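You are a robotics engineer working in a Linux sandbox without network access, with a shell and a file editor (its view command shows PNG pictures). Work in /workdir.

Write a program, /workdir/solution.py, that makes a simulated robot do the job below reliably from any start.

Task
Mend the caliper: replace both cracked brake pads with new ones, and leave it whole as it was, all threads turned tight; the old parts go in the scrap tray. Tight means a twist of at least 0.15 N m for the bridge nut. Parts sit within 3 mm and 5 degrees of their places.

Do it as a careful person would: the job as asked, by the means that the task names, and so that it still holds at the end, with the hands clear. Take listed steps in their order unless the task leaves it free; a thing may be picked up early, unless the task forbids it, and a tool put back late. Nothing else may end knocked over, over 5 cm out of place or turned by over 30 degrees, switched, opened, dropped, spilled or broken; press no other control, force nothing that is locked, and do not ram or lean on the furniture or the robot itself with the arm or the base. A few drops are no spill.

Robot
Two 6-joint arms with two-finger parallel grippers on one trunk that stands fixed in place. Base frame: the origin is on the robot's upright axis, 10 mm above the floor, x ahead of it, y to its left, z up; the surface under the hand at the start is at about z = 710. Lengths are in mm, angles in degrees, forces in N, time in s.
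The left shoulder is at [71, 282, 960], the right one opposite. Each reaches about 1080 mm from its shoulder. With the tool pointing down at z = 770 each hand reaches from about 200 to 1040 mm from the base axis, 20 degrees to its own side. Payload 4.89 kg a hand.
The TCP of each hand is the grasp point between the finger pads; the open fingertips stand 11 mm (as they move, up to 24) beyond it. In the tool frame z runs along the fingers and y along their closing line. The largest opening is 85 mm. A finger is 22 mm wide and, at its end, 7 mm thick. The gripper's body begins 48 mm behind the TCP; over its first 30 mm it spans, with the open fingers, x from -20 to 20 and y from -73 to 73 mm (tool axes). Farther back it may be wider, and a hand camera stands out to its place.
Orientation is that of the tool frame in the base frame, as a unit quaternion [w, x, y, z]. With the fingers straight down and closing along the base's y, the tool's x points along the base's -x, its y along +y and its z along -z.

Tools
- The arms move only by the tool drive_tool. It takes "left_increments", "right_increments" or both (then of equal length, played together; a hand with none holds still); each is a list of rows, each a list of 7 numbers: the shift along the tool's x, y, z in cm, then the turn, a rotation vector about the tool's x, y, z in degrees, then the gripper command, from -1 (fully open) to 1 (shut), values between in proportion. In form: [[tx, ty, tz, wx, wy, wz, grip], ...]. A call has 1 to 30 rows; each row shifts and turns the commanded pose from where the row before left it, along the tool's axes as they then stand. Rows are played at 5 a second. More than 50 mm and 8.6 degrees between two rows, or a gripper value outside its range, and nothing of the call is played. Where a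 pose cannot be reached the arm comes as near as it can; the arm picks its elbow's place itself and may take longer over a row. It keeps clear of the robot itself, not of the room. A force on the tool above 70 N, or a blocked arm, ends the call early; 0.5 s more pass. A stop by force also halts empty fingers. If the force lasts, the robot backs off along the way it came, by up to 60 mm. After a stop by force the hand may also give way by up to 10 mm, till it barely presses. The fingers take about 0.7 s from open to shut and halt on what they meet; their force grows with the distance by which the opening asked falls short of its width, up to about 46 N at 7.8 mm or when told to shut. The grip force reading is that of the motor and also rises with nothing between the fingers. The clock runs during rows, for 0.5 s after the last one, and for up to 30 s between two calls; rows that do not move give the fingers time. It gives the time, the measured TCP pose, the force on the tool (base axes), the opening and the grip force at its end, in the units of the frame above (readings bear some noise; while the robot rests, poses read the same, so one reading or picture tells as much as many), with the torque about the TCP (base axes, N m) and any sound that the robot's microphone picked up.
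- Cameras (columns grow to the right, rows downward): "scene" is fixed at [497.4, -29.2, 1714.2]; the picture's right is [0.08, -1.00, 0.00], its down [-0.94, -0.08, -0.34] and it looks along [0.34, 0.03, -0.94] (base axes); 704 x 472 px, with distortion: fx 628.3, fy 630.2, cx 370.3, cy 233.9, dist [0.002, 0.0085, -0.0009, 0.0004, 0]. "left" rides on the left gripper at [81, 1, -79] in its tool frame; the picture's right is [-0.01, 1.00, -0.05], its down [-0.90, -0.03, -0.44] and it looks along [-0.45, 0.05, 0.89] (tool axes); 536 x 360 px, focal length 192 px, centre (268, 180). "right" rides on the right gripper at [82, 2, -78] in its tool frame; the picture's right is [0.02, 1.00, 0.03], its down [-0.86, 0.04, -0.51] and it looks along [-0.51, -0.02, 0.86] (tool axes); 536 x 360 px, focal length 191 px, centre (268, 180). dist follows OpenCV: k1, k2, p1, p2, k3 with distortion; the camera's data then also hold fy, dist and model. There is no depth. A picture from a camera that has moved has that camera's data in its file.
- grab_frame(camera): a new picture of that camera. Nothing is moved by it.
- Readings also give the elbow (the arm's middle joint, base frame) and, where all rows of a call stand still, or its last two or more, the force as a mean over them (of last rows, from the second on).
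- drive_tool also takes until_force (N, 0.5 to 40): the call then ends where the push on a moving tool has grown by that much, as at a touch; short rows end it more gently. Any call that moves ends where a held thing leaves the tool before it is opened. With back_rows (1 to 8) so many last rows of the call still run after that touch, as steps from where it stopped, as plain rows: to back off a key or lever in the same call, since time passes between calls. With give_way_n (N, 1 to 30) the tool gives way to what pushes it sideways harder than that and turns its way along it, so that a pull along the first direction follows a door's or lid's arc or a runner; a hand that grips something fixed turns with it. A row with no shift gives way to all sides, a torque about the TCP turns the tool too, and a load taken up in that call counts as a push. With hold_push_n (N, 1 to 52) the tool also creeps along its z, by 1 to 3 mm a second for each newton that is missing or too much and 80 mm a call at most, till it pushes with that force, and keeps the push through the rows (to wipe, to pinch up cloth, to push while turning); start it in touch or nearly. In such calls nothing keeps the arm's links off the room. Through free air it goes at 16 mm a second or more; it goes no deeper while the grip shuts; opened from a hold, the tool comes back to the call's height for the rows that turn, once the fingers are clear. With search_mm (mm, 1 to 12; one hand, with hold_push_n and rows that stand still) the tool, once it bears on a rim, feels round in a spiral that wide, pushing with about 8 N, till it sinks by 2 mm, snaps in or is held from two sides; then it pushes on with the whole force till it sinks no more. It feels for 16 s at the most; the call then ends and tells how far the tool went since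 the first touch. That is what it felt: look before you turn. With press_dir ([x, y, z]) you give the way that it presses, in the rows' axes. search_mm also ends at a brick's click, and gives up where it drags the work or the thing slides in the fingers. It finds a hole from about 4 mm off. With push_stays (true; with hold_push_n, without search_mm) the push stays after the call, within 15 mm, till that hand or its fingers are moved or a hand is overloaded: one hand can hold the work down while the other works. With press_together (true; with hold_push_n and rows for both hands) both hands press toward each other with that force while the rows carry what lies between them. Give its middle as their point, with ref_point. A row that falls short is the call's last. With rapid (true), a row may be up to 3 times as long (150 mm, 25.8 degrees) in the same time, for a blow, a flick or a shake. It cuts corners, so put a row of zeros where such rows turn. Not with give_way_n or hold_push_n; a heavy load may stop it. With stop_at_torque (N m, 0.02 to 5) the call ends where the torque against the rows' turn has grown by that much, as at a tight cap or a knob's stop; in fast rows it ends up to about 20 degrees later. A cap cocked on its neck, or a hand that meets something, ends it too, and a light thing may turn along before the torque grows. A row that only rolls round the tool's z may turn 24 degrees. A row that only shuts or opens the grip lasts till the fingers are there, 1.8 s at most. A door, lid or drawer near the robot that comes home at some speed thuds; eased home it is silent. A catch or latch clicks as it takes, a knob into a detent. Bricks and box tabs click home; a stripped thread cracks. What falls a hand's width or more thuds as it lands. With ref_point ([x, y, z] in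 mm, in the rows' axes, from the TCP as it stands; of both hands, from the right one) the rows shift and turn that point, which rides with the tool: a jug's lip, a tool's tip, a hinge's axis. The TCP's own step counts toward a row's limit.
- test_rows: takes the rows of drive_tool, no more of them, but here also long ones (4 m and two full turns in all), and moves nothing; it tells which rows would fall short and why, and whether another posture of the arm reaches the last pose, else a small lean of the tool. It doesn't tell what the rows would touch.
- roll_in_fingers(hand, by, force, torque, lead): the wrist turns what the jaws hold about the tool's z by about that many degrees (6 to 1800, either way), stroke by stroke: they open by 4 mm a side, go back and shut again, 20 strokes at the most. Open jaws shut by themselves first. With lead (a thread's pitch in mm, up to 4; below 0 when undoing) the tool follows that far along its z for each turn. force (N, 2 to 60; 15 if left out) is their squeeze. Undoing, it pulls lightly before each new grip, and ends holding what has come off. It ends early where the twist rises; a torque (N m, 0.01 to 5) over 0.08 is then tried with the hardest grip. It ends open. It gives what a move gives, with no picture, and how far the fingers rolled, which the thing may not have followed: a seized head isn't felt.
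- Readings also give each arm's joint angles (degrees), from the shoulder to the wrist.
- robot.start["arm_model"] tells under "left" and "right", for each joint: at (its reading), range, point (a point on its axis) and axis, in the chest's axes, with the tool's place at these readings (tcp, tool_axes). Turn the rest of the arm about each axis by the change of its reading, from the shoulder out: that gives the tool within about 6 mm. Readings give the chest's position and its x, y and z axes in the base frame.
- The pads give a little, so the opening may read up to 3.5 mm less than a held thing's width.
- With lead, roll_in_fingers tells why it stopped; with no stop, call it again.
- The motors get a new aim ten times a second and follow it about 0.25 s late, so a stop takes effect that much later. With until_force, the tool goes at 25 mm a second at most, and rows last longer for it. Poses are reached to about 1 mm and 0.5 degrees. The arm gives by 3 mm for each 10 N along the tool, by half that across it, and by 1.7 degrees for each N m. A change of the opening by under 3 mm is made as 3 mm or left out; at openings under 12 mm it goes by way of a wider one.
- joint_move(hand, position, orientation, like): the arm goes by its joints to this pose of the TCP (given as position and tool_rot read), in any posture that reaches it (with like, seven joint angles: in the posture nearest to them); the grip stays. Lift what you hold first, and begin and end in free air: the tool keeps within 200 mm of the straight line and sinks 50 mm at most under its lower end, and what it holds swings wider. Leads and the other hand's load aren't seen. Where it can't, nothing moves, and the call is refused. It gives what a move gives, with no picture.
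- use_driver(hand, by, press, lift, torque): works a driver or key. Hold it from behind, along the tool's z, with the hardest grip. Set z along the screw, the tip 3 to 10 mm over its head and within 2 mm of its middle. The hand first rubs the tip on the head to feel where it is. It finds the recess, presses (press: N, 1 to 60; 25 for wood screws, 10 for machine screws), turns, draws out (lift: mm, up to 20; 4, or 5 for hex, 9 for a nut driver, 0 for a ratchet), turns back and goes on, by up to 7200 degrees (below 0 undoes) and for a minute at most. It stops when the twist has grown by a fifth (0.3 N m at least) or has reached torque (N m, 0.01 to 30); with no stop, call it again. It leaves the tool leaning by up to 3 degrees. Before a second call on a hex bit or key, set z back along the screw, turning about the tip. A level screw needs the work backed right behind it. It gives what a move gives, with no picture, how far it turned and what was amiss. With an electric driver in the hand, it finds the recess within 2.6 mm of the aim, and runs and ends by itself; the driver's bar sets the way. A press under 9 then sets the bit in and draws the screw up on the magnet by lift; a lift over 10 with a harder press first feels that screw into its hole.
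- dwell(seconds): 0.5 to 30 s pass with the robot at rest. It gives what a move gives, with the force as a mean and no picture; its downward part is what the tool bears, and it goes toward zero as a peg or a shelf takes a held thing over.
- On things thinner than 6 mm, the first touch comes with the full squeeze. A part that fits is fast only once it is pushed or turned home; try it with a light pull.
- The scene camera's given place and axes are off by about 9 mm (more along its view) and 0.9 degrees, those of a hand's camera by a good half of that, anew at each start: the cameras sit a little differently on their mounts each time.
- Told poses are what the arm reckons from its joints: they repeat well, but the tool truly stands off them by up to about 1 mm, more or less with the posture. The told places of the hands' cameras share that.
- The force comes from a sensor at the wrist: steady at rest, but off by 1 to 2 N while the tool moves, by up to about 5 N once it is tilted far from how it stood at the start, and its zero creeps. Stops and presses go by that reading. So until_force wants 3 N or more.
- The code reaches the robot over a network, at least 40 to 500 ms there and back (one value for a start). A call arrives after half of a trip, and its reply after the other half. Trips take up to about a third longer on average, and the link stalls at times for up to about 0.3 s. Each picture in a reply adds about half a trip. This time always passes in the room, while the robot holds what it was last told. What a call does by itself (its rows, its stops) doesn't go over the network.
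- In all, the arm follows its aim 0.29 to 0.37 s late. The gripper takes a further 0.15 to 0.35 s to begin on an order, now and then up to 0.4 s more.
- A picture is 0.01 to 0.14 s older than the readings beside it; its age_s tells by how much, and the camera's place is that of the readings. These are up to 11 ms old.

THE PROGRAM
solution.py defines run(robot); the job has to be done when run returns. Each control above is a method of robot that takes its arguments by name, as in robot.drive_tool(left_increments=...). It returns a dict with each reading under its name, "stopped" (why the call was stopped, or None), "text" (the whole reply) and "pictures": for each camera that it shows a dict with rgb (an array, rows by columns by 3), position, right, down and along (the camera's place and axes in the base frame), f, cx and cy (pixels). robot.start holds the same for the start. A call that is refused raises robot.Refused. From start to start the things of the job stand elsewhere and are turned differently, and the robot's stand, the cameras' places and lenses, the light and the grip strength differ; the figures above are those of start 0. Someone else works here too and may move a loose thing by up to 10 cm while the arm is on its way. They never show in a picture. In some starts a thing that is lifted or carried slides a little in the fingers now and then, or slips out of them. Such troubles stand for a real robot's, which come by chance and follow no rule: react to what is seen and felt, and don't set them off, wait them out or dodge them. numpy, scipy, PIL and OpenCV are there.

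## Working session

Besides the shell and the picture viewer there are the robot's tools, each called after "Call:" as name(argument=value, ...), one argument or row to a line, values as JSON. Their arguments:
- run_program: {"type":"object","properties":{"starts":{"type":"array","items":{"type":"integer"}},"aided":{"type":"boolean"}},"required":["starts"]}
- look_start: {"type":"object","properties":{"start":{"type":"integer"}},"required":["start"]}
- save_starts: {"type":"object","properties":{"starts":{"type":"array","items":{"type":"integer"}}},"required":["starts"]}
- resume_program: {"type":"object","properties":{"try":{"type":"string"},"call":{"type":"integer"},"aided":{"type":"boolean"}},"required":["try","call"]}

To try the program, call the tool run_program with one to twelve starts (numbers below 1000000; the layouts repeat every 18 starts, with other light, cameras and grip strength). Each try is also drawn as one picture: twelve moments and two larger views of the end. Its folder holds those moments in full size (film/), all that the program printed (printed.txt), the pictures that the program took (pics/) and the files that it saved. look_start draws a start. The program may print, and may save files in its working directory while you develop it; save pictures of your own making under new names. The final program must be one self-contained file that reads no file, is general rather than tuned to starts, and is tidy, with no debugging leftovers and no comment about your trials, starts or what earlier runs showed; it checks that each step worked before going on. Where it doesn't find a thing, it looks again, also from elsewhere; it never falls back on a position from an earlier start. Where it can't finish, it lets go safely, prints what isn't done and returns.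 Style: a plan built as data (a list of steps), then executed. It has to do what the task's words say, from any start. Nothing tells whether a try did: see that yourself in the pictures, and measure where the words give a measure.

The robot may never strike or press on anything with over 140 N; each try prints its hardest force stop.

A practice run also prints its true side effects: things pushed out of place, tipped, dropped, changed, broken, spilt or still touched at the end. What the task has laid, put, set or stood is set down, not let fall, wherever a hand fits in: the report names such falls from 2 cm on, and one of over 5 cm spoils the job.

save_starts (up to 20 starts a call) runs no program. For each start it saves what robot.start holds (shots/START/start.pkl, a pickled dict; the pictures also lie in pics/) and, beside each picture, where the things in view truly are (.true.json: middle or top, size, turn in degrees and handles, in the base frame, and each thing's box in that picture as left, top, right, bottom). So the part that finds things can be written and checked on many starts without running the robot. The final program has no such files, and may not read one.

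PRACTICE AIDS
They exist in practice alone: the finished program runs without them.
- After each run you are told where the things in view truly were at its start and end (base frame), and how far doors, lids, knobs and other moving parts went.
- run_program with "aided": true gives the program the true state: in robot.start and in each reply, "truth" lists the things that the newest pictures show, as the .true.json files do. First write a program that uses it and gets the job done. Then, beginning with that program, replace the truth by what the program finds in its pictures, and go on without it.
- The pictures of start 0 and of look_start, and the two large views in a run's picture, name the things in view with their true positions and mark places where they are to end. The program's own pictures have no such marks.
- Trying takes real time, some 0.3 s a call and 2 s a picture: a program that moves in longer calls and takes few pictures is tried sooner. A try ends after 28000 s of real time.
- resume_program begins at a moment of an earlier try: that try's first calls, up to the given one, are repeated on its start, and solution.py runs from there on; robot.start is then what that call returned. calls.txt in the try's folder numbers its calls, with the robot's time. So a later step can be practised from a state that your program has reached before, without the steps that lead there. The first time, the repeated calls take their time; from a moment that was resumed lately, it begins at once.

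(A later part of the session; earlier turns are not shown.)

View /workdir/dev/a.png

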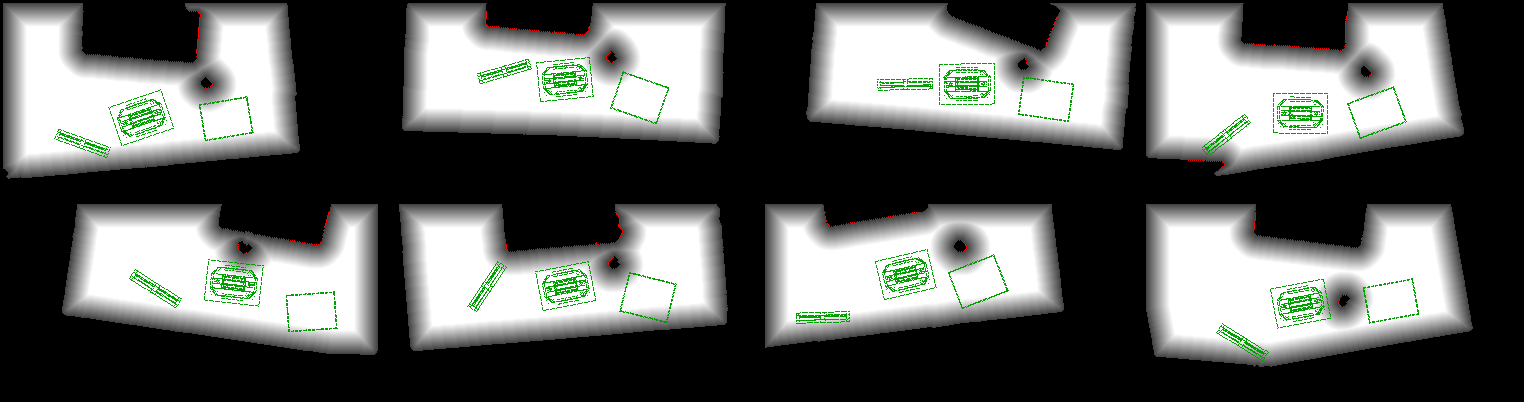

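```bash
cd /workdir && wc src/*.py && cat src/10_geom.py src/20_shapes.py
```

```text
  181   651  5812 src/10_geom.py
   79   589  4258 src/20_shapes.py
  245  1396 12207 src/30_vision.py
  131   649  5989 src/40_hand.py
  176  1111  9376 src/50_bench.py
  485  2648 23820 src/60_job.py
   55   220  1941 src/70_plan.py
 1352  7264 63403 total
import copy
import functools
import itertools
from dataclasses import dataclass

import cv2
import numpy as np
from scipy import ndimage
from scipy.spatial import ConvexHull
from scipy.spatial.transform import Rotation

# --------------------------------------------------------------------------------------
# Geometry. Poses are 4x4 matrices, lengths are in mm and angles in degrees.
# --------------------------------------------------------------------------------------

UP = np.array([0.0, 0.0, 1.0])
SIGNS = (-1, 1)


def frame(shift=(0, 0, 0), turn=(0, 0, 0)):
    pose = np.eye(4)
    pose[:3, :3] = cv2.Rodrigues(np.radians(np.asarray(turn, float)))[0]
    pose[:3, 3] = shift
    return pose


def upright(x, y, z, yaw):
    return frame((x, y, z), (0, 0, yaw))


def raised(pose, height):
    return frame(height * UP) @ pose


def inverse(pose):
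    return np.linalg.inv(pose)


def apply(pose, points):
    return np.asarray(points, float) @ pose[:3, :3].T + pose[:3, 3]


def twist(pose):
    """Shift and rotation vector of a pose: the reverse of frame()."""
    return np.r_[pose[:3, 3], Rotation.from_matrix(pose[:3, :3]).as_rotvec(degrees=True)]


def between(a, b):
    """Twist that leads from pose a to pose b, in the axes of a."""
    return twist(inverse(a) @ b)


def nudged(pose, step):
    return pose @ frame(step[:3], step[3:6])


def length(vector):
    return np.linalg.norm(vector, axis=-1)


def symmetries(period):
    return [upright(0, 0, 0, yaw) for yaw in range(0, 360, period)]


def yaw_of(pose):
    return np.degrees(np.arctan2(pose[1, 0], pose[0, 0]))


def tilt_of(pose):
    return np.degrees(np.arccos(np.clip(pose[2, 2], -1, 1)))


def wrapped(angle, period=360):
    return (angle + period / 2) % period - period / 2


def box(xs, ys, zs):
    return list(itertools.product(xs, ys, zs))


def slab(half_profile, *ys):
    """Corners of an x-z profile, mirrored in x, at each of the given y."""
    return [(s * x, y, z) for x, z in half_profile for s in SIGNS for y in ys]


def ring(x, y, z, radius, sides=12):
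    angles = np.arange(sides) * 2 * np.pi / sides
    return [(x + radius * np.cos(a), y + radius * np.sin(a), z) for a in angles]


def post(x, y, radius, low, high, sides=12):
    return ring(x, y, low, radius, sides) + ring(x, y, high, radius, sides)


def loop(corners):
    return list(zip(corners, corners[1:] + corners[:1]))


def rectangle(x, y, z):
    return [(x, y, z), (-x, y, z), (-x, -y, z), (x, -y, z)]


class Shape:
    """A union of convex solids, each given as (material, corners).

    Pictures are matched against the outline of the `solids`, where two materials meet, and
    against the `lines`. The `screens` only hide what lies behind them.
    """

    def __init__(self, solids=(), lines=(), screens=()):
        self.materials, self.corners, planes, edges = [], [], [], list(lines)
        for number, (material, corners) in enumerate([*solids, *screens]):
            hull = ConvexHull(corners)
            self.materials.append(material)
            self.corners.append(hull.points[hull.vertices])
            planes.append(np.unique(hull.equations.round(6), axis=0))
            if number < len(solids):
                for face, side in np.ndindex(hull.neighbors.shape):
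                    other = hull.neighbors[face, side]
                    if face < other and hull.equations[face, :3] @ hull.equations[other, :3] < 0.9999:
                        edges.append(hull.points[np.delete(hull.simplices[face], side)])
        self.planes = np.vstack(planes)
        self.first_plane = np.cumsum([0] + [len(p) for p in planes[:-1]])
        self.edges = np.array(edges, float).reshape(-1, 2, 3)
        self.line_count = len(lines)
        self.points = np.vstack(self.corners)
        self.middle = (self.points.min(0) + self.points.max(0)) / 2
        self.wire = np.vstack([self.points] + [np.linspace(a, b, int(length(b - a) / 5))
                                               for a, b in self.edges])

    def cast(self, origin, rays):
        """Where each ray enters each solid, in ray lengths; inf where it misses."""
        slope = rays @ self.planes[:, :3].T + 1e-12
        cross = -(self.planes[:, :3] @ origin + self.planes[:, 3]) / slope
        enter = np.maximum.reduceat(np.where(slope < 0, cross, 0), self.first_plane, axis=1)
        leave = np.minimum.reduceat(np.where(slope > 0, cross, np.inf), self.first_plane, axis=1)
        return np.where(enter < leave, enter, np.inf)

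    def distance(self, points):
        """A lower bound of each point's distance from the shape; negative inside."""
        heights = points @ self.planes[:, :3].T + self.planes[:, 3]
        return np.maximum.reduceat(heights, self.first_plane, axis=1).min(1)


class Body:
    """A shape at a pose, scaled by `size` (one factor, or one for each axis)."""

    def __init__(self, shape, pose, size=1.0):
        self.shape, self.pose, self.size = shape, pose, np.ones(3) * size

    def at(self, pose):
        return Body(self.shape, pose, self.size)

    def world(self, points):
        return apply(self.pose, np.asarray(points, float) * self.size)

    def local(self, points):
        return apply(inverse(self.pose), points) / self.size

    def spun(self, yaw):
        return self.at(frame(self.middle, (0, 0, yaw)) @ frame(-self.middle) @ self.pose)

    def distance(self, points):
        return self.shape.distance(self.local(points)) * self.size[0]

    def resting_on(self, height):
        return self.at(raised(self.pose, height - self.points[:, 2].min()))

    @property
    def points(self):
        return self.world(self.shape.points)

    @property
    def wire(self):
        return self.world(self.shape.wire)

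    @property
    def middle(self):
        return self.world(self.shape.middle)


# --------------------------------------------------------------------------------------
# Shapes at their nominal size: x runs along a thing and z up from its foot.
# --------------------------------------------------------------------------------------

STUD_X, STUD_TOP = 68.0, 98.0
TRAY_FLOOR, RACK_FLOOR = 4.0, 6.5


def caliper_shape(housing_only=False):
    solids = []
    screens = [("plate", box((-115, 115), (-84.7, 84.7), (0, 6.8))),
               ("housing", box((-48, 48), (-30, 30), (7, 69)))]
    for s in SIGNS:
        solids.append(("housing", slab([(88.3, 72.3), (96.3, 37), (88, 7)], s * 30)
                       + slab([(58, 63.8), (71.3, 45.5), (58, 20)], s * 57.9)))
        end = [(48, 69.5), (88.3, 69.5), (96.3, 37), (88, 7), (48, 7)]
        solids.append(("housing", [(s * x, y, z) for x, z in end for y in (-30.1, 30.1)]))
        piston = post(s * 24.1, 42.3, 19.5, 50, 69.7, 20)
        solids += [("housing", [(x, side * y, z) for x, z, y in piston]) for side in SIGNS]
        screens += [("stud", post(s * STUD_X, 0, 3.9, 69, STUD_TOP, 8)),
                    ("fitting", post(62, s * 46, 7, 66, 86, 6)),
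                    ("fitting", post(s * 78, -45, 16, 0, 30, 6))]
    lines = loop(rectangle(115, 84.7, 6.8)) + [box([s * 48], (-27, 27), [69.5]) for s in SIGNS]
    return Shape(solids, [] if housing_only else lines, screens)


def stud_holes(z, radius):
    return [edge for s in SIGNS for edge in loop(ring(s * STUD_X, 0, z, radius))]


def open_box(material, x, y, height, floor, inner_y, ribs):
    walls = [box((-x, x), (s * inner_y, s * y), (0, height)) for s in SIGNS]
    walls += [box(span, (-y, y), (0, height)) for span in ribs]
    return [(material, corners) for corners in walls + [box((-x, x), (-y, y), (0, floor))]]


CALIPER = caliper_shape()
HOUSING = caliper_shape(housing_only=True)
NUT = Shape([("nut", post(0, 0, 7.6, 0, 11, 6))], loop(ring(0, 0, 11, 7.6, 6)) + loop(ring(0, 0, 11, 4.25)))
BRIDGE = Shape([("bridge", box((-82, 82), (-10.8, 10.8), (0, 12.4))),
                ("bridge", slab([(50, 12.4), (34, 28.4)], -7.1, 7.1))],
               stud_holes(12.4, 4.85) + loop(rectangle(34, 7.1, 28.4)))
SPRING = Shape([("spring", box((-80, 80), (-10.8, 10.8), (0.3, 1.5))),
                ("spring", box((-42, 42), (-20.8, 20.8), (0, 1)))]
               + [("spring", box((-42, 42), (s * 19.8, s * 20.8), (0, 12.5))) for s in SIGNS],
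               stud_holes(1.5, 5.1))
PAD = Shape([("backplate", slab([(42, 0), (45, 3), (45, 49), (42, 52)], -2.6, 2.6)),
             ("backplate", slab([(12.3, 52), (12.3, 71), (8.8, 74.5)], -2.6, 2.6)),
             ("lining", box((-40.2, 40.2), (-14.2, -2.6), (2, 50.3)))])
RACK = Shape(open_box("wood", 115, 22, 24.3, RACK_FLOOR, 10, [(-115, -103), (-9, 9), (103, 115)]))
TRAY = Shape(open_box("tray", 97, 74, 35, TRAY_FLOOR, 71.5, [(-97, -94.5), (94.5, 97)]),
             loop(rectangle(97, 74, 35)))
OPEN_FINGERS = Shape([("gripper", box((-9.1, 9.1), (s * 42.1, s * 50.1), [9.9])
                       + box((-14, 14), (s * 43.2, s * 47.4), [-26])) for s in SIGNS], (),
                     [("gripper", box((-9, 9), (s * 45, s * 60), (-40, -6))) for s in SIGNS]
                     + [("gripper", box((-20, 20), (-70, 70), (-40, -24)))])


def tip_reach(opening):
    """How far the fingertips stand beyond the TCP; they swing on a parallel linkage."""
    return np.sqrt(57 ** 2 - (opening / 2 - 6) ** 2) - 32.8


@functools.lru_cache(maxsize=None)
def gripper_shape(opening, with_camera=False):
    """The gripper in tool axes."""
    gap, tip = opening / 2, tip_reach(opening)
    pieces = [box((-38, 38), (-40, 40), (-90, -62)) + box((-22, 22), (-30, 30), [-47])]
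    for s in SIGNS:
        pieces.append(box((-11.5, 11.5), (s * (gap - 0.3), s * (gap + 8)), [tip])
                      + box((-12, 12), (s * (gap - 0.3), s * (gap + 15)), [tip - 40]))
        pieces.append(box((-15, 15), (s * gap, s * (gap + 27)), [tip - 36])
                      + box((-21, 21), (s * 5, s * (48 + opening / 3)), [-75]))
    if with_camera:
        pieces += [box((30, 110), (-24, 24), (-120, -62)), box((-20, 20), (-68, 68), (-90, -52)),
                   post(0, 0, 60, -290, -140)]
    return Shape([("gripper", corners) for corners in pieces])
```

```bash
cd /workdir && cat src/30_vision.py src/40_hand.py
```

```text
# --------------------------------------------------------------------------------------
# Matching shapes against pictures
# --------------------------------------------------------------------------------------


def camera_pose(picture):
    pose = frame(picture["position"])
    axes = np.column_stack([picture["right"], picture["down"], picture["along"]])
    pose[:3, :3] = Rotation.from_matrix(axes).as_matrix()
    return pose


def chroma(rgb):
    logs = np.log(np.maximum(rgb, 0) + 8)
    return logs - logs.mean(-1, keepdims=True)


def filled_hull(pixels, shape):
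    mask = np.zeros(shape, np.uint8)
    cv2.fillConvexPoly(mask, cv2.convexHull(np.clip(pixels, -1e4, 1e4).round().astype(np.int32)), 1)
    return mask > 0


def level_grid(centre, half_spans, cell):
    """Points of a level grid around `centre`; the first index runs along x."""
    axes = [np.arange(-half, half + 1, cell) for half in half_spans]
    x, y = np.meshgrid(*axes, indexing="ij")
    return np.dstack([x, y, 0 * x]) + np.asarray(centre, float)


class View:
    """A hand camera's picture with its pose and the gripper that stands in its way."""

    def __init__(self, picture, pose, screens, palette):
        self.focal = picture["f"]
        self.centre = np.array([picture["cx"], picture["cy"]], float) - 0.5
        self.rgb = cv2.GaussianBlur(np.asarray(picture["rgb"], np.float32), (0, 0), 0.6)
        self.drawing = self.rgb  # the image in which edges are sought
        self.outer_edges_only = False
        self.pose, self.screens, self.palette = pose, screens, palette

    def is_red(self, rgb):
        return rgb[..., 0] > np.maximum(1.7 * rgb[..., 1], 1.5 * rgb[..., 2]) + 6

    def is_blue(self, rgb):
        return (rgb[..., 2] > np.maximum(1.5 * rgb[..., 0], 1.2 * rgb[..., 1])) & self.is_thing(rgb)

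    def is_tan(self, rgb):
        return ((chroma(rgb) - self.palette[0]) @ (1, 0, -1) > 0.1) & ~self.is_red(rgb)

    def is_thing(self, rgb):
        """Whether a colour differs from that of the bench top."""
        grey, top = self.palette
        return length(chroma(rgb) - top - 0.15 * (top - grey)) > 0.55 * length(top - grey)

    def is_plain(self, rgb):
        return self.is_thing(rgb) & ~self.is_blue(rgb)

    def project(self, points, pose=None):
        seen = apply(inverse(self.pose if pose is None else pose), points)
        return seen[..., :2] / np.maximum(seen[..., 2:], 1e-3) * self.focal + self.centre

    def rays(self, pixels):
        flat = (pixels - self.centre) / self.focal
        return np.concatenate([flat, np.ones_like(flat[..., :1])], -1) @ self.pose[:3, :3].T

    def contains(self, pixels, margin=3):
        return ((pixels > margin) & (pixels < np.array(self.rgb.shape[1::-1]) - 1 - margin)).all(-1)

    def colours(self, pixels, image=None):
        """Colours at a two-dimensional array of pixel positions."""
        return cv2.remap(self.rgb if image is None else image, np.clip(pixels, -1e4, 1e4).astype(np.float32),
                         None, cv2.INTER_CUBIC, borderMode=cv2.BORDER_REPLICATE)

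    def hits(self, pixels, bodies):
        """Depth and material of what the model shows at each pixel."""
        eye, rays = self.pose[:3, 3], self.rays(pixels)
        depths, names = [np.full((len(pixels), 1), 1e6)], ["background"]
        for body in [*bodies, *self.screens]:
            depths.append(body.shape.cast(body.local(eye), rays @ body.pose[:3, :3] / body.size))
            names += body.shape.materials
        depths = np.hstack(depths)
        return depths.min(1), np.array(names)[depths.argmin(1)]

    def colours_of(self, material, body, others=()):
        """Colours in the body's part of the picture where the model shows that material."""
        corners = np.clip(self.project(body.points), 0, self.rgb.shape[1::-1])
        pixels = np.array(list(itertools.product(*np.linspace(corners.min(0), corners.max(0), 24).T)))
        shown = self.contains(pixels) & (self.hits(pixels, [body, *others])[1] == material)
        return self.colours(pixels[None])[0][shown]

    def silhouette(self, mask):
        """This view with no edges but those of the mask."""
        view = copy.copy(self)
        view.drawing = cv2.GaussianBlur(np.dstack([mask * np.float32(60)] * 3), (0, 0), 0.8)
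        return view

    def against_bench(self):
        """This view with no edges but those between things and the bench top."""
        view = self.silhouette(self.is_thing(self.rgb))
        view.outer_edges_only = True
        return view

    def red_patch(self, body):
        """This view with nothing in it but the red patch at the body's place."""
        red = ndimage.binary_fill_holes(ndimage.binary_closing(self.is_red(self.rgb), iterations=2))
        patches = ndimage.label(red)[0]
        covered = patches[filled_hull(self.project(body.points), red.shape)]
        return self.silhouette(patches == np.bincount(covered, minlength=2)[1:].argmax() + 1)

    def outline(self, body, others=(), spacing=2.0):
        """Points on the body's visible edges (in its own axes) and their normals in the picture."""
        edges = body.shape.edges
        ends = self.project(body.world(edges))
        along = ends[:, 1] - ends[:, 0]
        counts = np.clip(np.round(length(along) / spacing + 0.2), 0, 60).astype(int)
        edge = np.repeat(np.arange(len(edges)), counts)
        share = (np.arange(len(edge)) - (np.cumsum(counts) - counts)[edge] + 0.5) / counts[edge]
        points = edges[edge, 0] + share[:, None] * (edges[edge, 1] - edges[edge, 0])
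        normals = along[edge, ::-1] * (1, -1) / length(along[edge])[:, None]
        pixels = self.project(body.world(points))
        depth = apply(inverse(self.pose), body.world(points))[:, 2]
        (near, first), (far, second) = [self.hits(pixels + s * 0.03 * normals, [body, *others])
                                        for s in SIGNS]
        keep = self.contains(pixels) & (np.maximum(near, far) > depth - 0.4)
        keep &= (first != second) | (edge < body.shape.line_count)
        if self.outer_edges_only:
            keep &= (first == "background") | (second == "background")
        return points[keep], normals[keep]

    def contrast(self, pixels, normals, reach):
        """Colour change across each edge point, at half-pixel offsets along its normal."""
        offsets = np.arange(-np.ceil(2 * reach) - 2, np.ceil(2 * reach) + 3) / 2
        across = pixels[:, None] + offsets[:, None] * normals[:, None]
        along = (normals[:, ::-1] * (-1, 1))[:, None]
        profile = np.mean([self.colours(across + k * along, self.drawing) for k in (-1, 0, 1)], 0)
        return offsets[1:-1], length(profile[:, 2:] - profile[:, :-2])

    def edges_near(self, pixels, normals, reach):
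        """Offset and strength of the picture's edge next to each point."""
        offsets, change = self.contrast(pixels, normals, reach)
        before, at, after = change[:, :-2], change[:, 1:-1], change[:, 2:]
        peaks = np.where((at >= before) & (at > after), at, 0)
        best = np.arange(len(at)), (peaks * np.exp(-(offsets[1:-1] / reach) ** 2)).argmax(1)
        bend = np.maximum(2 * at[best] - before[best] - after[best], 1e-6)
        fraction = np.clip((after[best] - before[best]) / bend / 4, -0.25, 0.25)
        return offsets[1:-1][best[1]] + fraction, peaks[best]


class Fit:
    """Moves a body until its edges lie on those of the views.

    `freedom` gives the expected error of the body's shift and turn (in its own axes, or those
    of `pivot`) and of its size (as a whole, then along x and y). With `mount`, the views' common
    camera error is found too. `score` is the share of the outline that the pictures bear out.
    """

    READING_NOISE = (0.15,) * 3 + (0.03,) * 3
    EDGE_NOISE = 1.0
    FAINT_EDGE = 7.0
    NEAR = (4, 3, 2, 1.5, 1.5)
    ROUGH = (12, 9, 7, 5, 4)
    FAR = ROUGH + NEAR[1:]

    def __init__(self, body, views, freedom, others=(), reaches=NEAR, mount=(0,) * 6, pivot=None):
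        self.start, self.views = body, views
        self.pivot = body.pose if pivot is None else pivot
        self.arm = inverse(self.pivot) @ body.pose
        noise = self.READING_NOISE if len(views) > 1 else (0,) * 6
        self.spread = np.r_[freedom, np.zeros(9 - len(freedom)), mount, np.tile(noise, len(views))]
        self.state = np.zeros(len(self.spread))
        for reach in reaches:
            self.step(others, reach)
        self.body = self.body_at(self.state)
        self.mount = frame(self.state[9:12], self.state[12:15])

    def body_at(self, state):
        size = self.start.size * (1 + state[6] + np.r_[state[7:9], 0])
        return Body(self.start.shape, nudged(self.pivot, state) @ self.arm, size)

    def pixels(self, state, number, points):
        view = self.views[number]
        eye = nudged(view.pose, state[9:15] + state[15 + 6 * number:21 + 6 * number])
        return view.project(self.body_at(state).world(points), eye)

    def step(self, others, reach):
        free = np.flatnonzero(self.spread)
        system = np.diag(1 / np.maximum(self.spread, 1e-9) ** 2)
        pull = -system @ self.state
        matches = []
        for number, view in enumerate(self.views):
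            points, normals = view.outline(self.body_at(self.state), others)
            if not len(points):
                continue
            pixels = self.pixels(self.state, number, points)
            offset, strength = view.edges_near(pixels, normals, reach)
            weight = np.clip(strength / self.FAINT_EDGE - 0.5, 0, 2) / 2
            weight /= (1 + (offset / (0.5 * reach)) ** 2) ** 2 * self.EDGE_NOISE ** 2
            used = [k for k in free if k < 15 or (k - 15) // 6 == number]
            moves = [self.pixels(self.state + 1e-4 * np.eye(len(pull))[k], number, points) for k in used]
            slopes = ((np.array(moves) - pixels) * normals).sum(-1) / 1e-4
            system[np.ix_(used, used)] += slopes * weight @ slopes.T
            pull[used] += slopes * weight @ offset
            matches += list((abs(offset) < 0.6 * reach) & (strength > self.FAINT_EDGE))
        self.state[free] += np.linalg.solve(system[np.ix_(free, free)], pull[free])
        self.score = np.sum(matches) / (len(matches) + 1)


def coverage(views, colour, points):
    """For each point, how many of the views that see it show that colour there, and how many don't."""
    yes, no = np.zeros((2, *points.shape[:2]))
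    for view in views:
        pixels = view.project(points)
        hidden = np.zeros(view.rgb.shape[:2], bool)
        for screen in view.screens:
            for corners in screen.shape.corners:
                hidden |= filled_hull(view.project(screen.world(corners)), hidden.shape)
        seen = view.contains(pixels)
        seen[seen] = ~hidden[tuple(pixels[seen].round().astype(int).T[::-1])]
        shown = colour(view, view.colours(pixels))
        yes, no = yes + (seen & shown), no + (seen & ~shown)
    return yes, no


def footprint_matches(body, grid, filled, bare, count):
    """The body, shifted and turned to where its footprint is filled and its surroundings are bare."""
    cell = grid[1, 0, 0] - grid[0, 0, 0]
    outline = body.world(body.shape.edges.reshape(-1, 3)) - body.middle
    rim = int(4 + length(outline).max() / 8 / cell)
    half = int(length(outline).max() / cell) + rim + 1
    yaws, responses = range(0, 180, 6), []
    for yaw in yaws:
        inside = filled_hull(apply(upright(0, 0, 0, yaw), outline)[:, 1::-1] / cell + half, (2 * half + 1,) * 2)
        around = ndimage.binary_dilation(inside, iterations=rim) & ~inside
        responses.append(cv2.filter2D(np.float32(filled), -1, inside / inside.sum())
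                         - 1.5 * cv2.filter2D(1 - np.float32(bare), -1, around / around.sum()))
    best, matches = np.max(responses, 0), []
    while len(matches) < count and best.max() > 0.25:
        peak = np.unravel_index(best.argmax(), best.shape)
        yaw = yaws[np.argmax([response[peak] for response in responses])]
        matches.append(body.at(upright(*grid[peak][:2], 0, yaw) @ frame(-body.middle * (1, 1, 0)) @ body.pose))
        best[length(grid - grid[peak]) < 0.6 * half * cell] = 0
    return matches


# --------------------------------------------------------------------------------------
# One arm with its gripper and camera
# --------------------------------------------------------------------------------------

DOWN = frame(turn=(0, 180, 0))


class Trouble(Exception):
    """Something did not go as expected; the step may be tried again."""


class Hand:
    """Keeps track of the commanded pose, since the robot takes only increments."""

    BASE = np.array([60.0, 420.0, 960.0])
    WRIST_BACK, WRIST_ASIDE, WRIST_LINK = 242.0, 134.0, 100.0
    MAX_STRETCH, MAX_ROLL = 802.0, 163.0
    FULL_OPENING = 85.0
    GIVE = 0.3  # mm for each newton along the tool

    def __init__(self, robot, name, side):
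        self.robot, self.name, self.side = robot, name, side
        self.base = self.BASE * (1, side, 1)
        self.rest = frame((520, side * 560, 1030)) @ DOWN
        self.reply = robot.start
        self.pose = self.measured_pose()
        self.opening = min(self.FULL_OPENING, self.read("width"))
        self.last_picture = None
        self.mount_error = np.eye(4)
        self.camera = inverse(self.pose) @ camera_pose(self.picture())
        self.palette = None

    def read(self, quantity):
        return np.array(self.reply[f"{self.name}_{quantity}"], float)

    def measured_pose(self):
        pose = frame(self.read("position"))
        pose[:3, :3] = Rotation.from_quat(np.roll(self.read("tool_rot"), -1)).as_matrix()
        return pose

    def picture(self):
        self.last_picture = self.robot.grab_frame(camera=self.name)["pictures"][self.name]
        return self.last_picture

    def view_of(self, picture):
        eye = camera_pose(picture) @ self.mount_error
        gripper = Body(gripper_shape(round(float(self.read("width")))), eye @ inverse(self.camera))
        return View(picture, eye, [gripper], self.palette)

    def look(self):
        """Takes a picture; its camera's pose also tells the tool's more finely than a reading."""
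        view = self.view_of(self.picture())
        self.pose = view.pose @ inverse(self.camera)
        return view

    def heading(self, pose):
        """Direction of the arm's plane with the tool at this pose."""
        x, y, _ = apply(pose, -self.WRIST_BACK * UP) - self.base
        return np.degrees(np.arctan2(y, x) + self.side * np.arcsin(min(1, self.WRIST_ASIDE / np.hypot(x, y))))

    def stretch(self, pose):
        """Distance from the shoulder to the forearm's end with the tool at this pose."""
        in_plane = inverse(upright(*self.base, self.heading(pose))) @ pose
        link = np.array([-in_plane[2, 2], in_plane[0, 2]])
        return length(apply(in_plane, -self.WRIST_BACK * UP)[::2] - self.WRIST_LINK * link / length(link))

    def posture(self, pose):
        """Position, lean and yaw of a tool pose; the yaw is unwrapped as the wrist would take it."""
        axis = np.cross(-UP, pose[:3, 2])
        lean = axis / (length(axis) + 1e-12) * (180 - tilt_of(pose))
        heading = self.heading(pose)
        return np.r_[pose[:3, 3], lean, heading + wrapped(yaw_of(frame(turn=-lean) @ pose @ DOWN) - heading)]

    def roll(self, pose):
        return self.posture(pose)[6] - self.heading(pose)

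    def reaches(self, pose):
        return 330 < self.stretch(pose) < self.MAX_STRETCH and abs(self.roll(pose)) < self.MAX_ROLL

    def drive(self, steps, **options):
        """Plays steps given in mm and degrees; returns whether all of them were played."""
        for first in range(0, len(steps), 30):
            batch = np.array(steps[first:first + 30], float)
            rows = [[*(step[:3] / 10), *step[3:], 1 - 2 * self.opening / self.FULL_OPENING] for step in batch]
            self.reply = self.robot.drive_tool(**{f"{self.name}_increments": np.array(rows).tolist()}, **options)
            self.pose = functools.reduce(nudged, batch, self.pose)
            if self.reply["stopped"] or length(self.read("position") - self.pose[:3, 3]) > 12:
                self.pose = self.measured_pose()
                return False
        return True

    def move(self, *poses):
        """Goes through free air from pose to pose, easing in and out."""
        steps, here = [], self.pose
        for pose in poses:
            start = self.posture(here)
            way = self.posture(pose) - start
            rows = max(length(way[:3]) / 40, (length(way[3:6]) + abs(way[6])) / 8)
            count = int(np.ceil(rows + min(4 / 3, 4 * rows) + 1e-6))
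            speeds = np.array([min(k + 1, count - k, 3) for k in range(count)])
            for share in np.cumsum(speeds) / speeds.sum():
                posture = start + share * way
                there = frame(posture[:3], posture[3:6]) @ upright(0, 0, 0, posture[6]) @ DOWN
                steps.append(between(here, there))
                here = there
        if not self.drive(steps + [np.zeros(6)] * 2):
            raise Trouble(f"the {self.name} arm was stopped: {self.reply['stopped']}")

    def feel(self, shift, force, pace=2.0):
        """Shifts the tool until it meets that force, which it then eases; returns how far it got."""
        start, unloaded = self.pose, self.read("ft_force")
        way = np.asarray(shift) / length(shift)
        count = int(np.ceil(length(shift) / pace))
        if self.drive([np.r_[start[:3, :3].T @ shift / count, 0, 0, 0]] * count, until_force=force):
            ahead = length(shift)
        else:
            self.drive([np.zeros(6)] * 2)
            ahead = (self.read("position") - start[:3, 3]) @ way
        load = max(0, (unloaded - self.read("ft_force")) @ way)
        if load > 1.5:
            ahead = (self.read("position") - start[:3, 3]) @ way
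            self.drive([np.r_[start[:3, :3].T @ way * -self.GIVE * (load - 1), 0, 0, 0]])
        self.pose = frame(ahead * way) @ start
        return ahead

    def grip(self, opening):
        self.opening = max(0.0, opening)
        self.drive([np.zeros(6)] * 3)
        return self.read("width")
```

```bash
cd /workdir && cat src/50_bench.py src/70_plan.py
```

```text
# --------------------------------------------------------------------------------------
# What is on the bench, and where
# --------------------------------------------------------------------------------------


@dataclass(frozen=True)
class Kind:
    """How a kind of thing looks and, for a part, how it is gripped: always across its y axis."""

    shape: Shape
    symmetry: int  # the turn after which it looks the same
    material: str  # the material whose colour tells it from other things
    colour: object
    contact: tuple = None  # the point between the fingertips
    depth: float = 0  # how far the fingers reach below that point
    width: float = 0
    play: float = 0  # how much wider the jaws open
    squeeze: float = 85  # how much narrower they are asked to shut
    leans: tuple = (0,)  # how the tool may lean about the closing line
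    entry: float = 0  # the lift that frees it from its seat


KINDS = {
    "caliper": Kind(CALIPER, 180, "housing", View.is_red),
    "rack": Kind(RACK, 180, "wood", View.is_tan),
    "tray": Kind(TRAY, 180, "tray", View.is_plain),
    "nut": Kind(NUT, 60, "nut", View.is_plain, (0, 0, 7), 4.5, 13, 7.5, entry=14),
    "bridge": Kind(BRIDGE, 180, "bridge", View.is_red, (0, 0, 22), 6.5, 14, 11, leans=(0, -15, 15), entry=27),
    "spring": Kind(SPRING, 180, "spring", View.is_plain, (27, 0, 7.5), 4, 42, 11, 6, entry=28),
    "old pad": Kind(PAD, 360, "backplate", View.is_plain, (0, 0, 67), 9.5, 5.2, 13,
                    leans=(0, -10, 10, -20, 20), entry=56),
    "new pad": Kind(PAD, 360, "backplate", View.is_blue, (0, 0, 67), 9.5, 5.2, 13,
                    leans=(0, -10, 10, -20, 20), entry=56),
}

# Each part's seat in the caliper's axes: x, y, z and yaw.
SEATS = {
    "right nut": (STUD_X, 0, 84.1, 30), "left nut": (-STUD_X, 0, 84.1, 30),
    "bridge": (0, 0, 71.6, 0), "spring": (0, 0, 70.3, 0),
    "far old pad": (0, 26.3, 17.8, 0), "near old pad": (0, -26.3, 17.8, 180),
    "far new pad": (0, 26.3, 17.8, 0), "near new pad": (0, -26.3, 17.8, 180),
}


class Thing:
    def __init__(self, name):
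        self.name = name
        self.kind = next(kind for ending, kind in KINDS.items() if name.endswith(ending))
        self.body = None
        self.support = None  # the thing that it rests in, if it is not on the bench top

    @property
    def width(self):
        return self.kind.width * self.body.size[1]

    def grasps(self):
        """Tool poses in the part's own axes."""
        for turn, lean in itertools.product(symmetries(min(180, self.kind.symmetry)), self.kind.leans):
            overlap = (self.kind.depth - 11 * abs(np.sin(np.radians(lean)))) / np.cos(np.radians(lean))
            yield (turn @ frame(self.kind.contact * self.body.size) @ DOWN @ frame(turn=(0, lean, 0))
                   @ frame((overlap - tip_reach(self.width)) * UP))


class Bench:
    MIDDLE, HALF_SPANS, CELL = (740, 0, 715), (400, 760), 4
    GOOD_MATCH = 0.62
    UNKNOWN_HEIGHT = 120  # taken for things that are no part of the job

    def __init__(self):
        self.things = {name: Thing(name) for name in ("caliper", "rack", "tray", *SEATS)}
        self.caliper, self.rack, self.tray = (self.things[name] for name in ("caliper", "rack", "tray"))
        self.height = self.grid = self.room = self.clutter = None

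    def seat(self, part, lift=0):
        *place, yaw = SEATS[part.name]
        return self.caliper.body.pose @ upright(*(place + lift * UP) * self.caliper.body.size, yaw)

    def moved_along(self, thing, body):
        """The other known things' bodies, were this thing moved with what rests in it."""
        return {other: other.body.at(body.pose @ inverse(thing.body.pose) @ other.body.pose)
                if other.support is thing else other.body
                for other in self.things.values() if other is not thing and other.body}

    def around(self, thing, body):
        return [other for other in self.moved_along(thing, body).values()
                if length((other.middle - body.middle)[:2]) < 260]

    def update(self, thing, body):
        for other, moved in self.moved_along(thing, body).items():
            other.body = moved
        thing.body = body

    def match(self, thing, guesses, views, freedom, reaches=Fit.NEAR, pivot=None):
        """Fits each guess in turn and notes the best fit, if the pictures bear it out."""
        if thing is self.tray:  # its walls stand out by their tint rather than their brightness
            views = [view.against_bench() for view in views]
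            reaches = np.maximum(reaches, 2.5)
        best = None
        for guess in guesses:
            others = self.around(thing, guess)
            fit = Fit(guess, views, freedom, others, reaches, pivot=pivot)
            shown = np.concatenate([thing.kind.colour(view, view.colours_of(thing.kind.material, fit.body, others))
                                    for view in views])
            if shown.sum() > 0.3 * len(shown) and (best is None or fit.score > best.score):
                best = fit
                if best.score > 0.9:
                    break
        found = best is not None and best.score > self.GOOD_MATCH
        if found:
            self.update(thing, best.body)
        return found

    def track(self, thing, views):
        """Finds a thing again close to where it was."""
        turns = (0, -20, 20) if thing.kind.symmetry == 60 else (0,)
        guesses = [thing.body.at(thing.body.pose @ upright(0, 0, 0, turn)) for turn in turns]
        freedom = (3, 3, 1, 0, 0, 15 if len(turns) > 1 else 3)
        return any(self.match(thing, guesses, views, freedom, reaches=reaches) for reaches in (Fit.NEAR, Fit.FAR))

    def search(self, thing, views, freedom=(8, 8, 0.5, 0, 0, 15)):
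        """Looks for a thing all over the bench top."""
        body = thing.body.at(np.eye(4)).resting_on(self.height)
        grid = level_grid((*self.MIDDLE[:2], body.middle[2]), self.HALF_SPANS, 2 if thing.name in SEATS else 4)
        yes, no = coverage(views, View.is_thing, grid)
        known = [other.body for other in self.things.values() if other.body and thing not in (other, other.support)]
        guesses = [guess.spun(turn) for guess in footprint_matches(body, grid, (yes > 0) & (no == 0), no > 0, 6)
                   if all(other.distance(guess.middle[None] - np.outer((0, 6, 12), UP)).min() > 0 for other in known)
                   for turn in range(0, thing.kind.symmetry, 180)]
        outlines = [view.against_bench() for view in views]
        guesses = (Fit(guess, outlines, freedom, self.around(thing, guess), Fit.ROUGH).body for guess in guesses)
        found = self.match(thing, guesses, views, freedom)
        if found:
            thing.support = None
        return found

    def chart(self, views):
        """Maps the bench top: how much room each spot has, and where unknown things stand."""
        self.height = self.caliper.body.pose[2, 3]
        self.grid = level_grid((*self.MIDDLE[:2], self.height), self.HALF_SPANS, self.CELL)
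        patches = ndimage.label(ndimage.binary_opening(coverage(views, View.is_thing, self.grid)[1], iterations=2))[0]
        bare = patches == np.bincount(patches.ravel(), minlength=2)[1:].argmax() + 1
        for thing in (self.caliper, self.rack, self.tray):
            if thing.body:
                cells = (thing.body.points - self.grid[0, 0])[:, 1::-1] / self.CELL
                bare |= ndimage.binary_dilation(filled_hull(cells, bare.shape), iterations=2)
        bare = ndimage.binary_closing(bare, iterations=3)
        self.room = ndimage.distance_transform_edt(bare) * self.CELL
        unknown = ndimage.binary_erosion(filled_hull(np.argwhere(bare)[:, ::-1], bare.shape), iterations=8) & ~bare
        rims = self.grid[unknown & ndimage.binary_dilation(bare)][::2]
        self.clutter = np.vstack([rims + z * UP for z in range(0, self.UNKNOWN_HEIGHT + 1, 20)])

    def clearance(self, body, part):
        """Distance from a body to the nearest thing other than the part."""
        near = self.clutter[length(self.clutter - body.middle) < 260]
        gaps = [body.distance(near).min() - 15] if len(near) else [np.inf]
        for other in self.around(part, body.resting_on(self.height - 60)):
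            gaps += [body.distance(other.wire).min(), other.distance(body.points).min()]
        return min(gaps)

    def parking_places(self, part):
        """Poses on the bare bench top for a part, with their costs."""
        places = []
        spots = self.grid[::6, ::6][self.room[::6, ::6] > 40]
        away = length(spots - self.caliper.body.middle)
        for spot in spots[(away > 130) & (away < 420)]:
            for turn in range(0, min(180, part.kind.symmetry), 60 if part.kind.symmetry == 60 else 45):
                body = part.body.at(upright(*spot, yaw_of(part.body.pose) + turn))
                cells = ((body.points - self.grid[0, 0])[:, :2] / self.CELL).T
                gap = min(ndimage.map_coordinates(self.room, cells, order=1).min() - 10, self.clearance(body, part))
                if gap > 20:
                    cost = length(spot - self.caliper.body.middle) / 10 + spot[0] / 30 - min(gap, 55)
                    places.append((cost, body.pose))
        places.sort(key=lambda place: place[0])
        return [(cost, pose @ turn) for cost, pose in places for turn in symmetries(min(180, part.kind.symmetry))]


# --------------------------------------------------------------------------------------
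# The plan
# --------------------------------------------------------------------------------------

ATTEMPTS = 4
PLAN = [
    ("find the caliper, the new pads and the tray", Job.survey, None),
    ("take off the left nut", Job.set_aside, "left nut"),
    ("take off the right nut", Job.set_aside, "right nut"),
    ("take off the bridge", Job.set_aside, "bridge"),
    ("take off the spring", Job.set_aside, "spring"),
    ("scrap the near cracked pad", Job.scrap, "near old pad"),
    ("scrap the far cracked pad", Job.scrap, "far old pad"),
    ("fit the far new pad", Job.fit, "far new pad"),
    ("fit the near new pad", Job.fit, "near new pad"),
    ("fit the spring", Job.fit, "spring"),
    ("fit the bridge", Job.fit, "bridge"),
    ("put on the left nut", Job.fit, "left nut"),
    ("tighten the left nut", Job.tighten, "left nut"),
    ("put on the right nut", Job.fit, "right nut"),
    ("tighten the right nut", Job.tighten, "right nut"),
    ("take the hands clear", Job.withdraw, None),
]


def attempt(action, *arguments):
    """Runs an action; returns whether it went through."""
    try:
        action(*arguments)
    except Trouble as trouble:
        print(f"  {trouble}")
        return False
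    return True


def execute(job, step):
    title, skill, name = step
    print(title)
    for _ in range(ATTEMPTS):
        if attempt(skill, job, *([job.bench.things[name]] if name else [])):
            return True
        attempt(job.back_off)
    return False


def run(robot):
    job = Job(robot)
    for number, step in enumerate(PLAN):
        if not execute(job, step):
            if job.holding():
                attempt(job.set_aside, job.held)
            attempt(job.withdraw)
            print("Not done: " + "; ".join(title for title, _, _ in PLAN[number:-1]))
            return
    print("The caliper is mended.")
```

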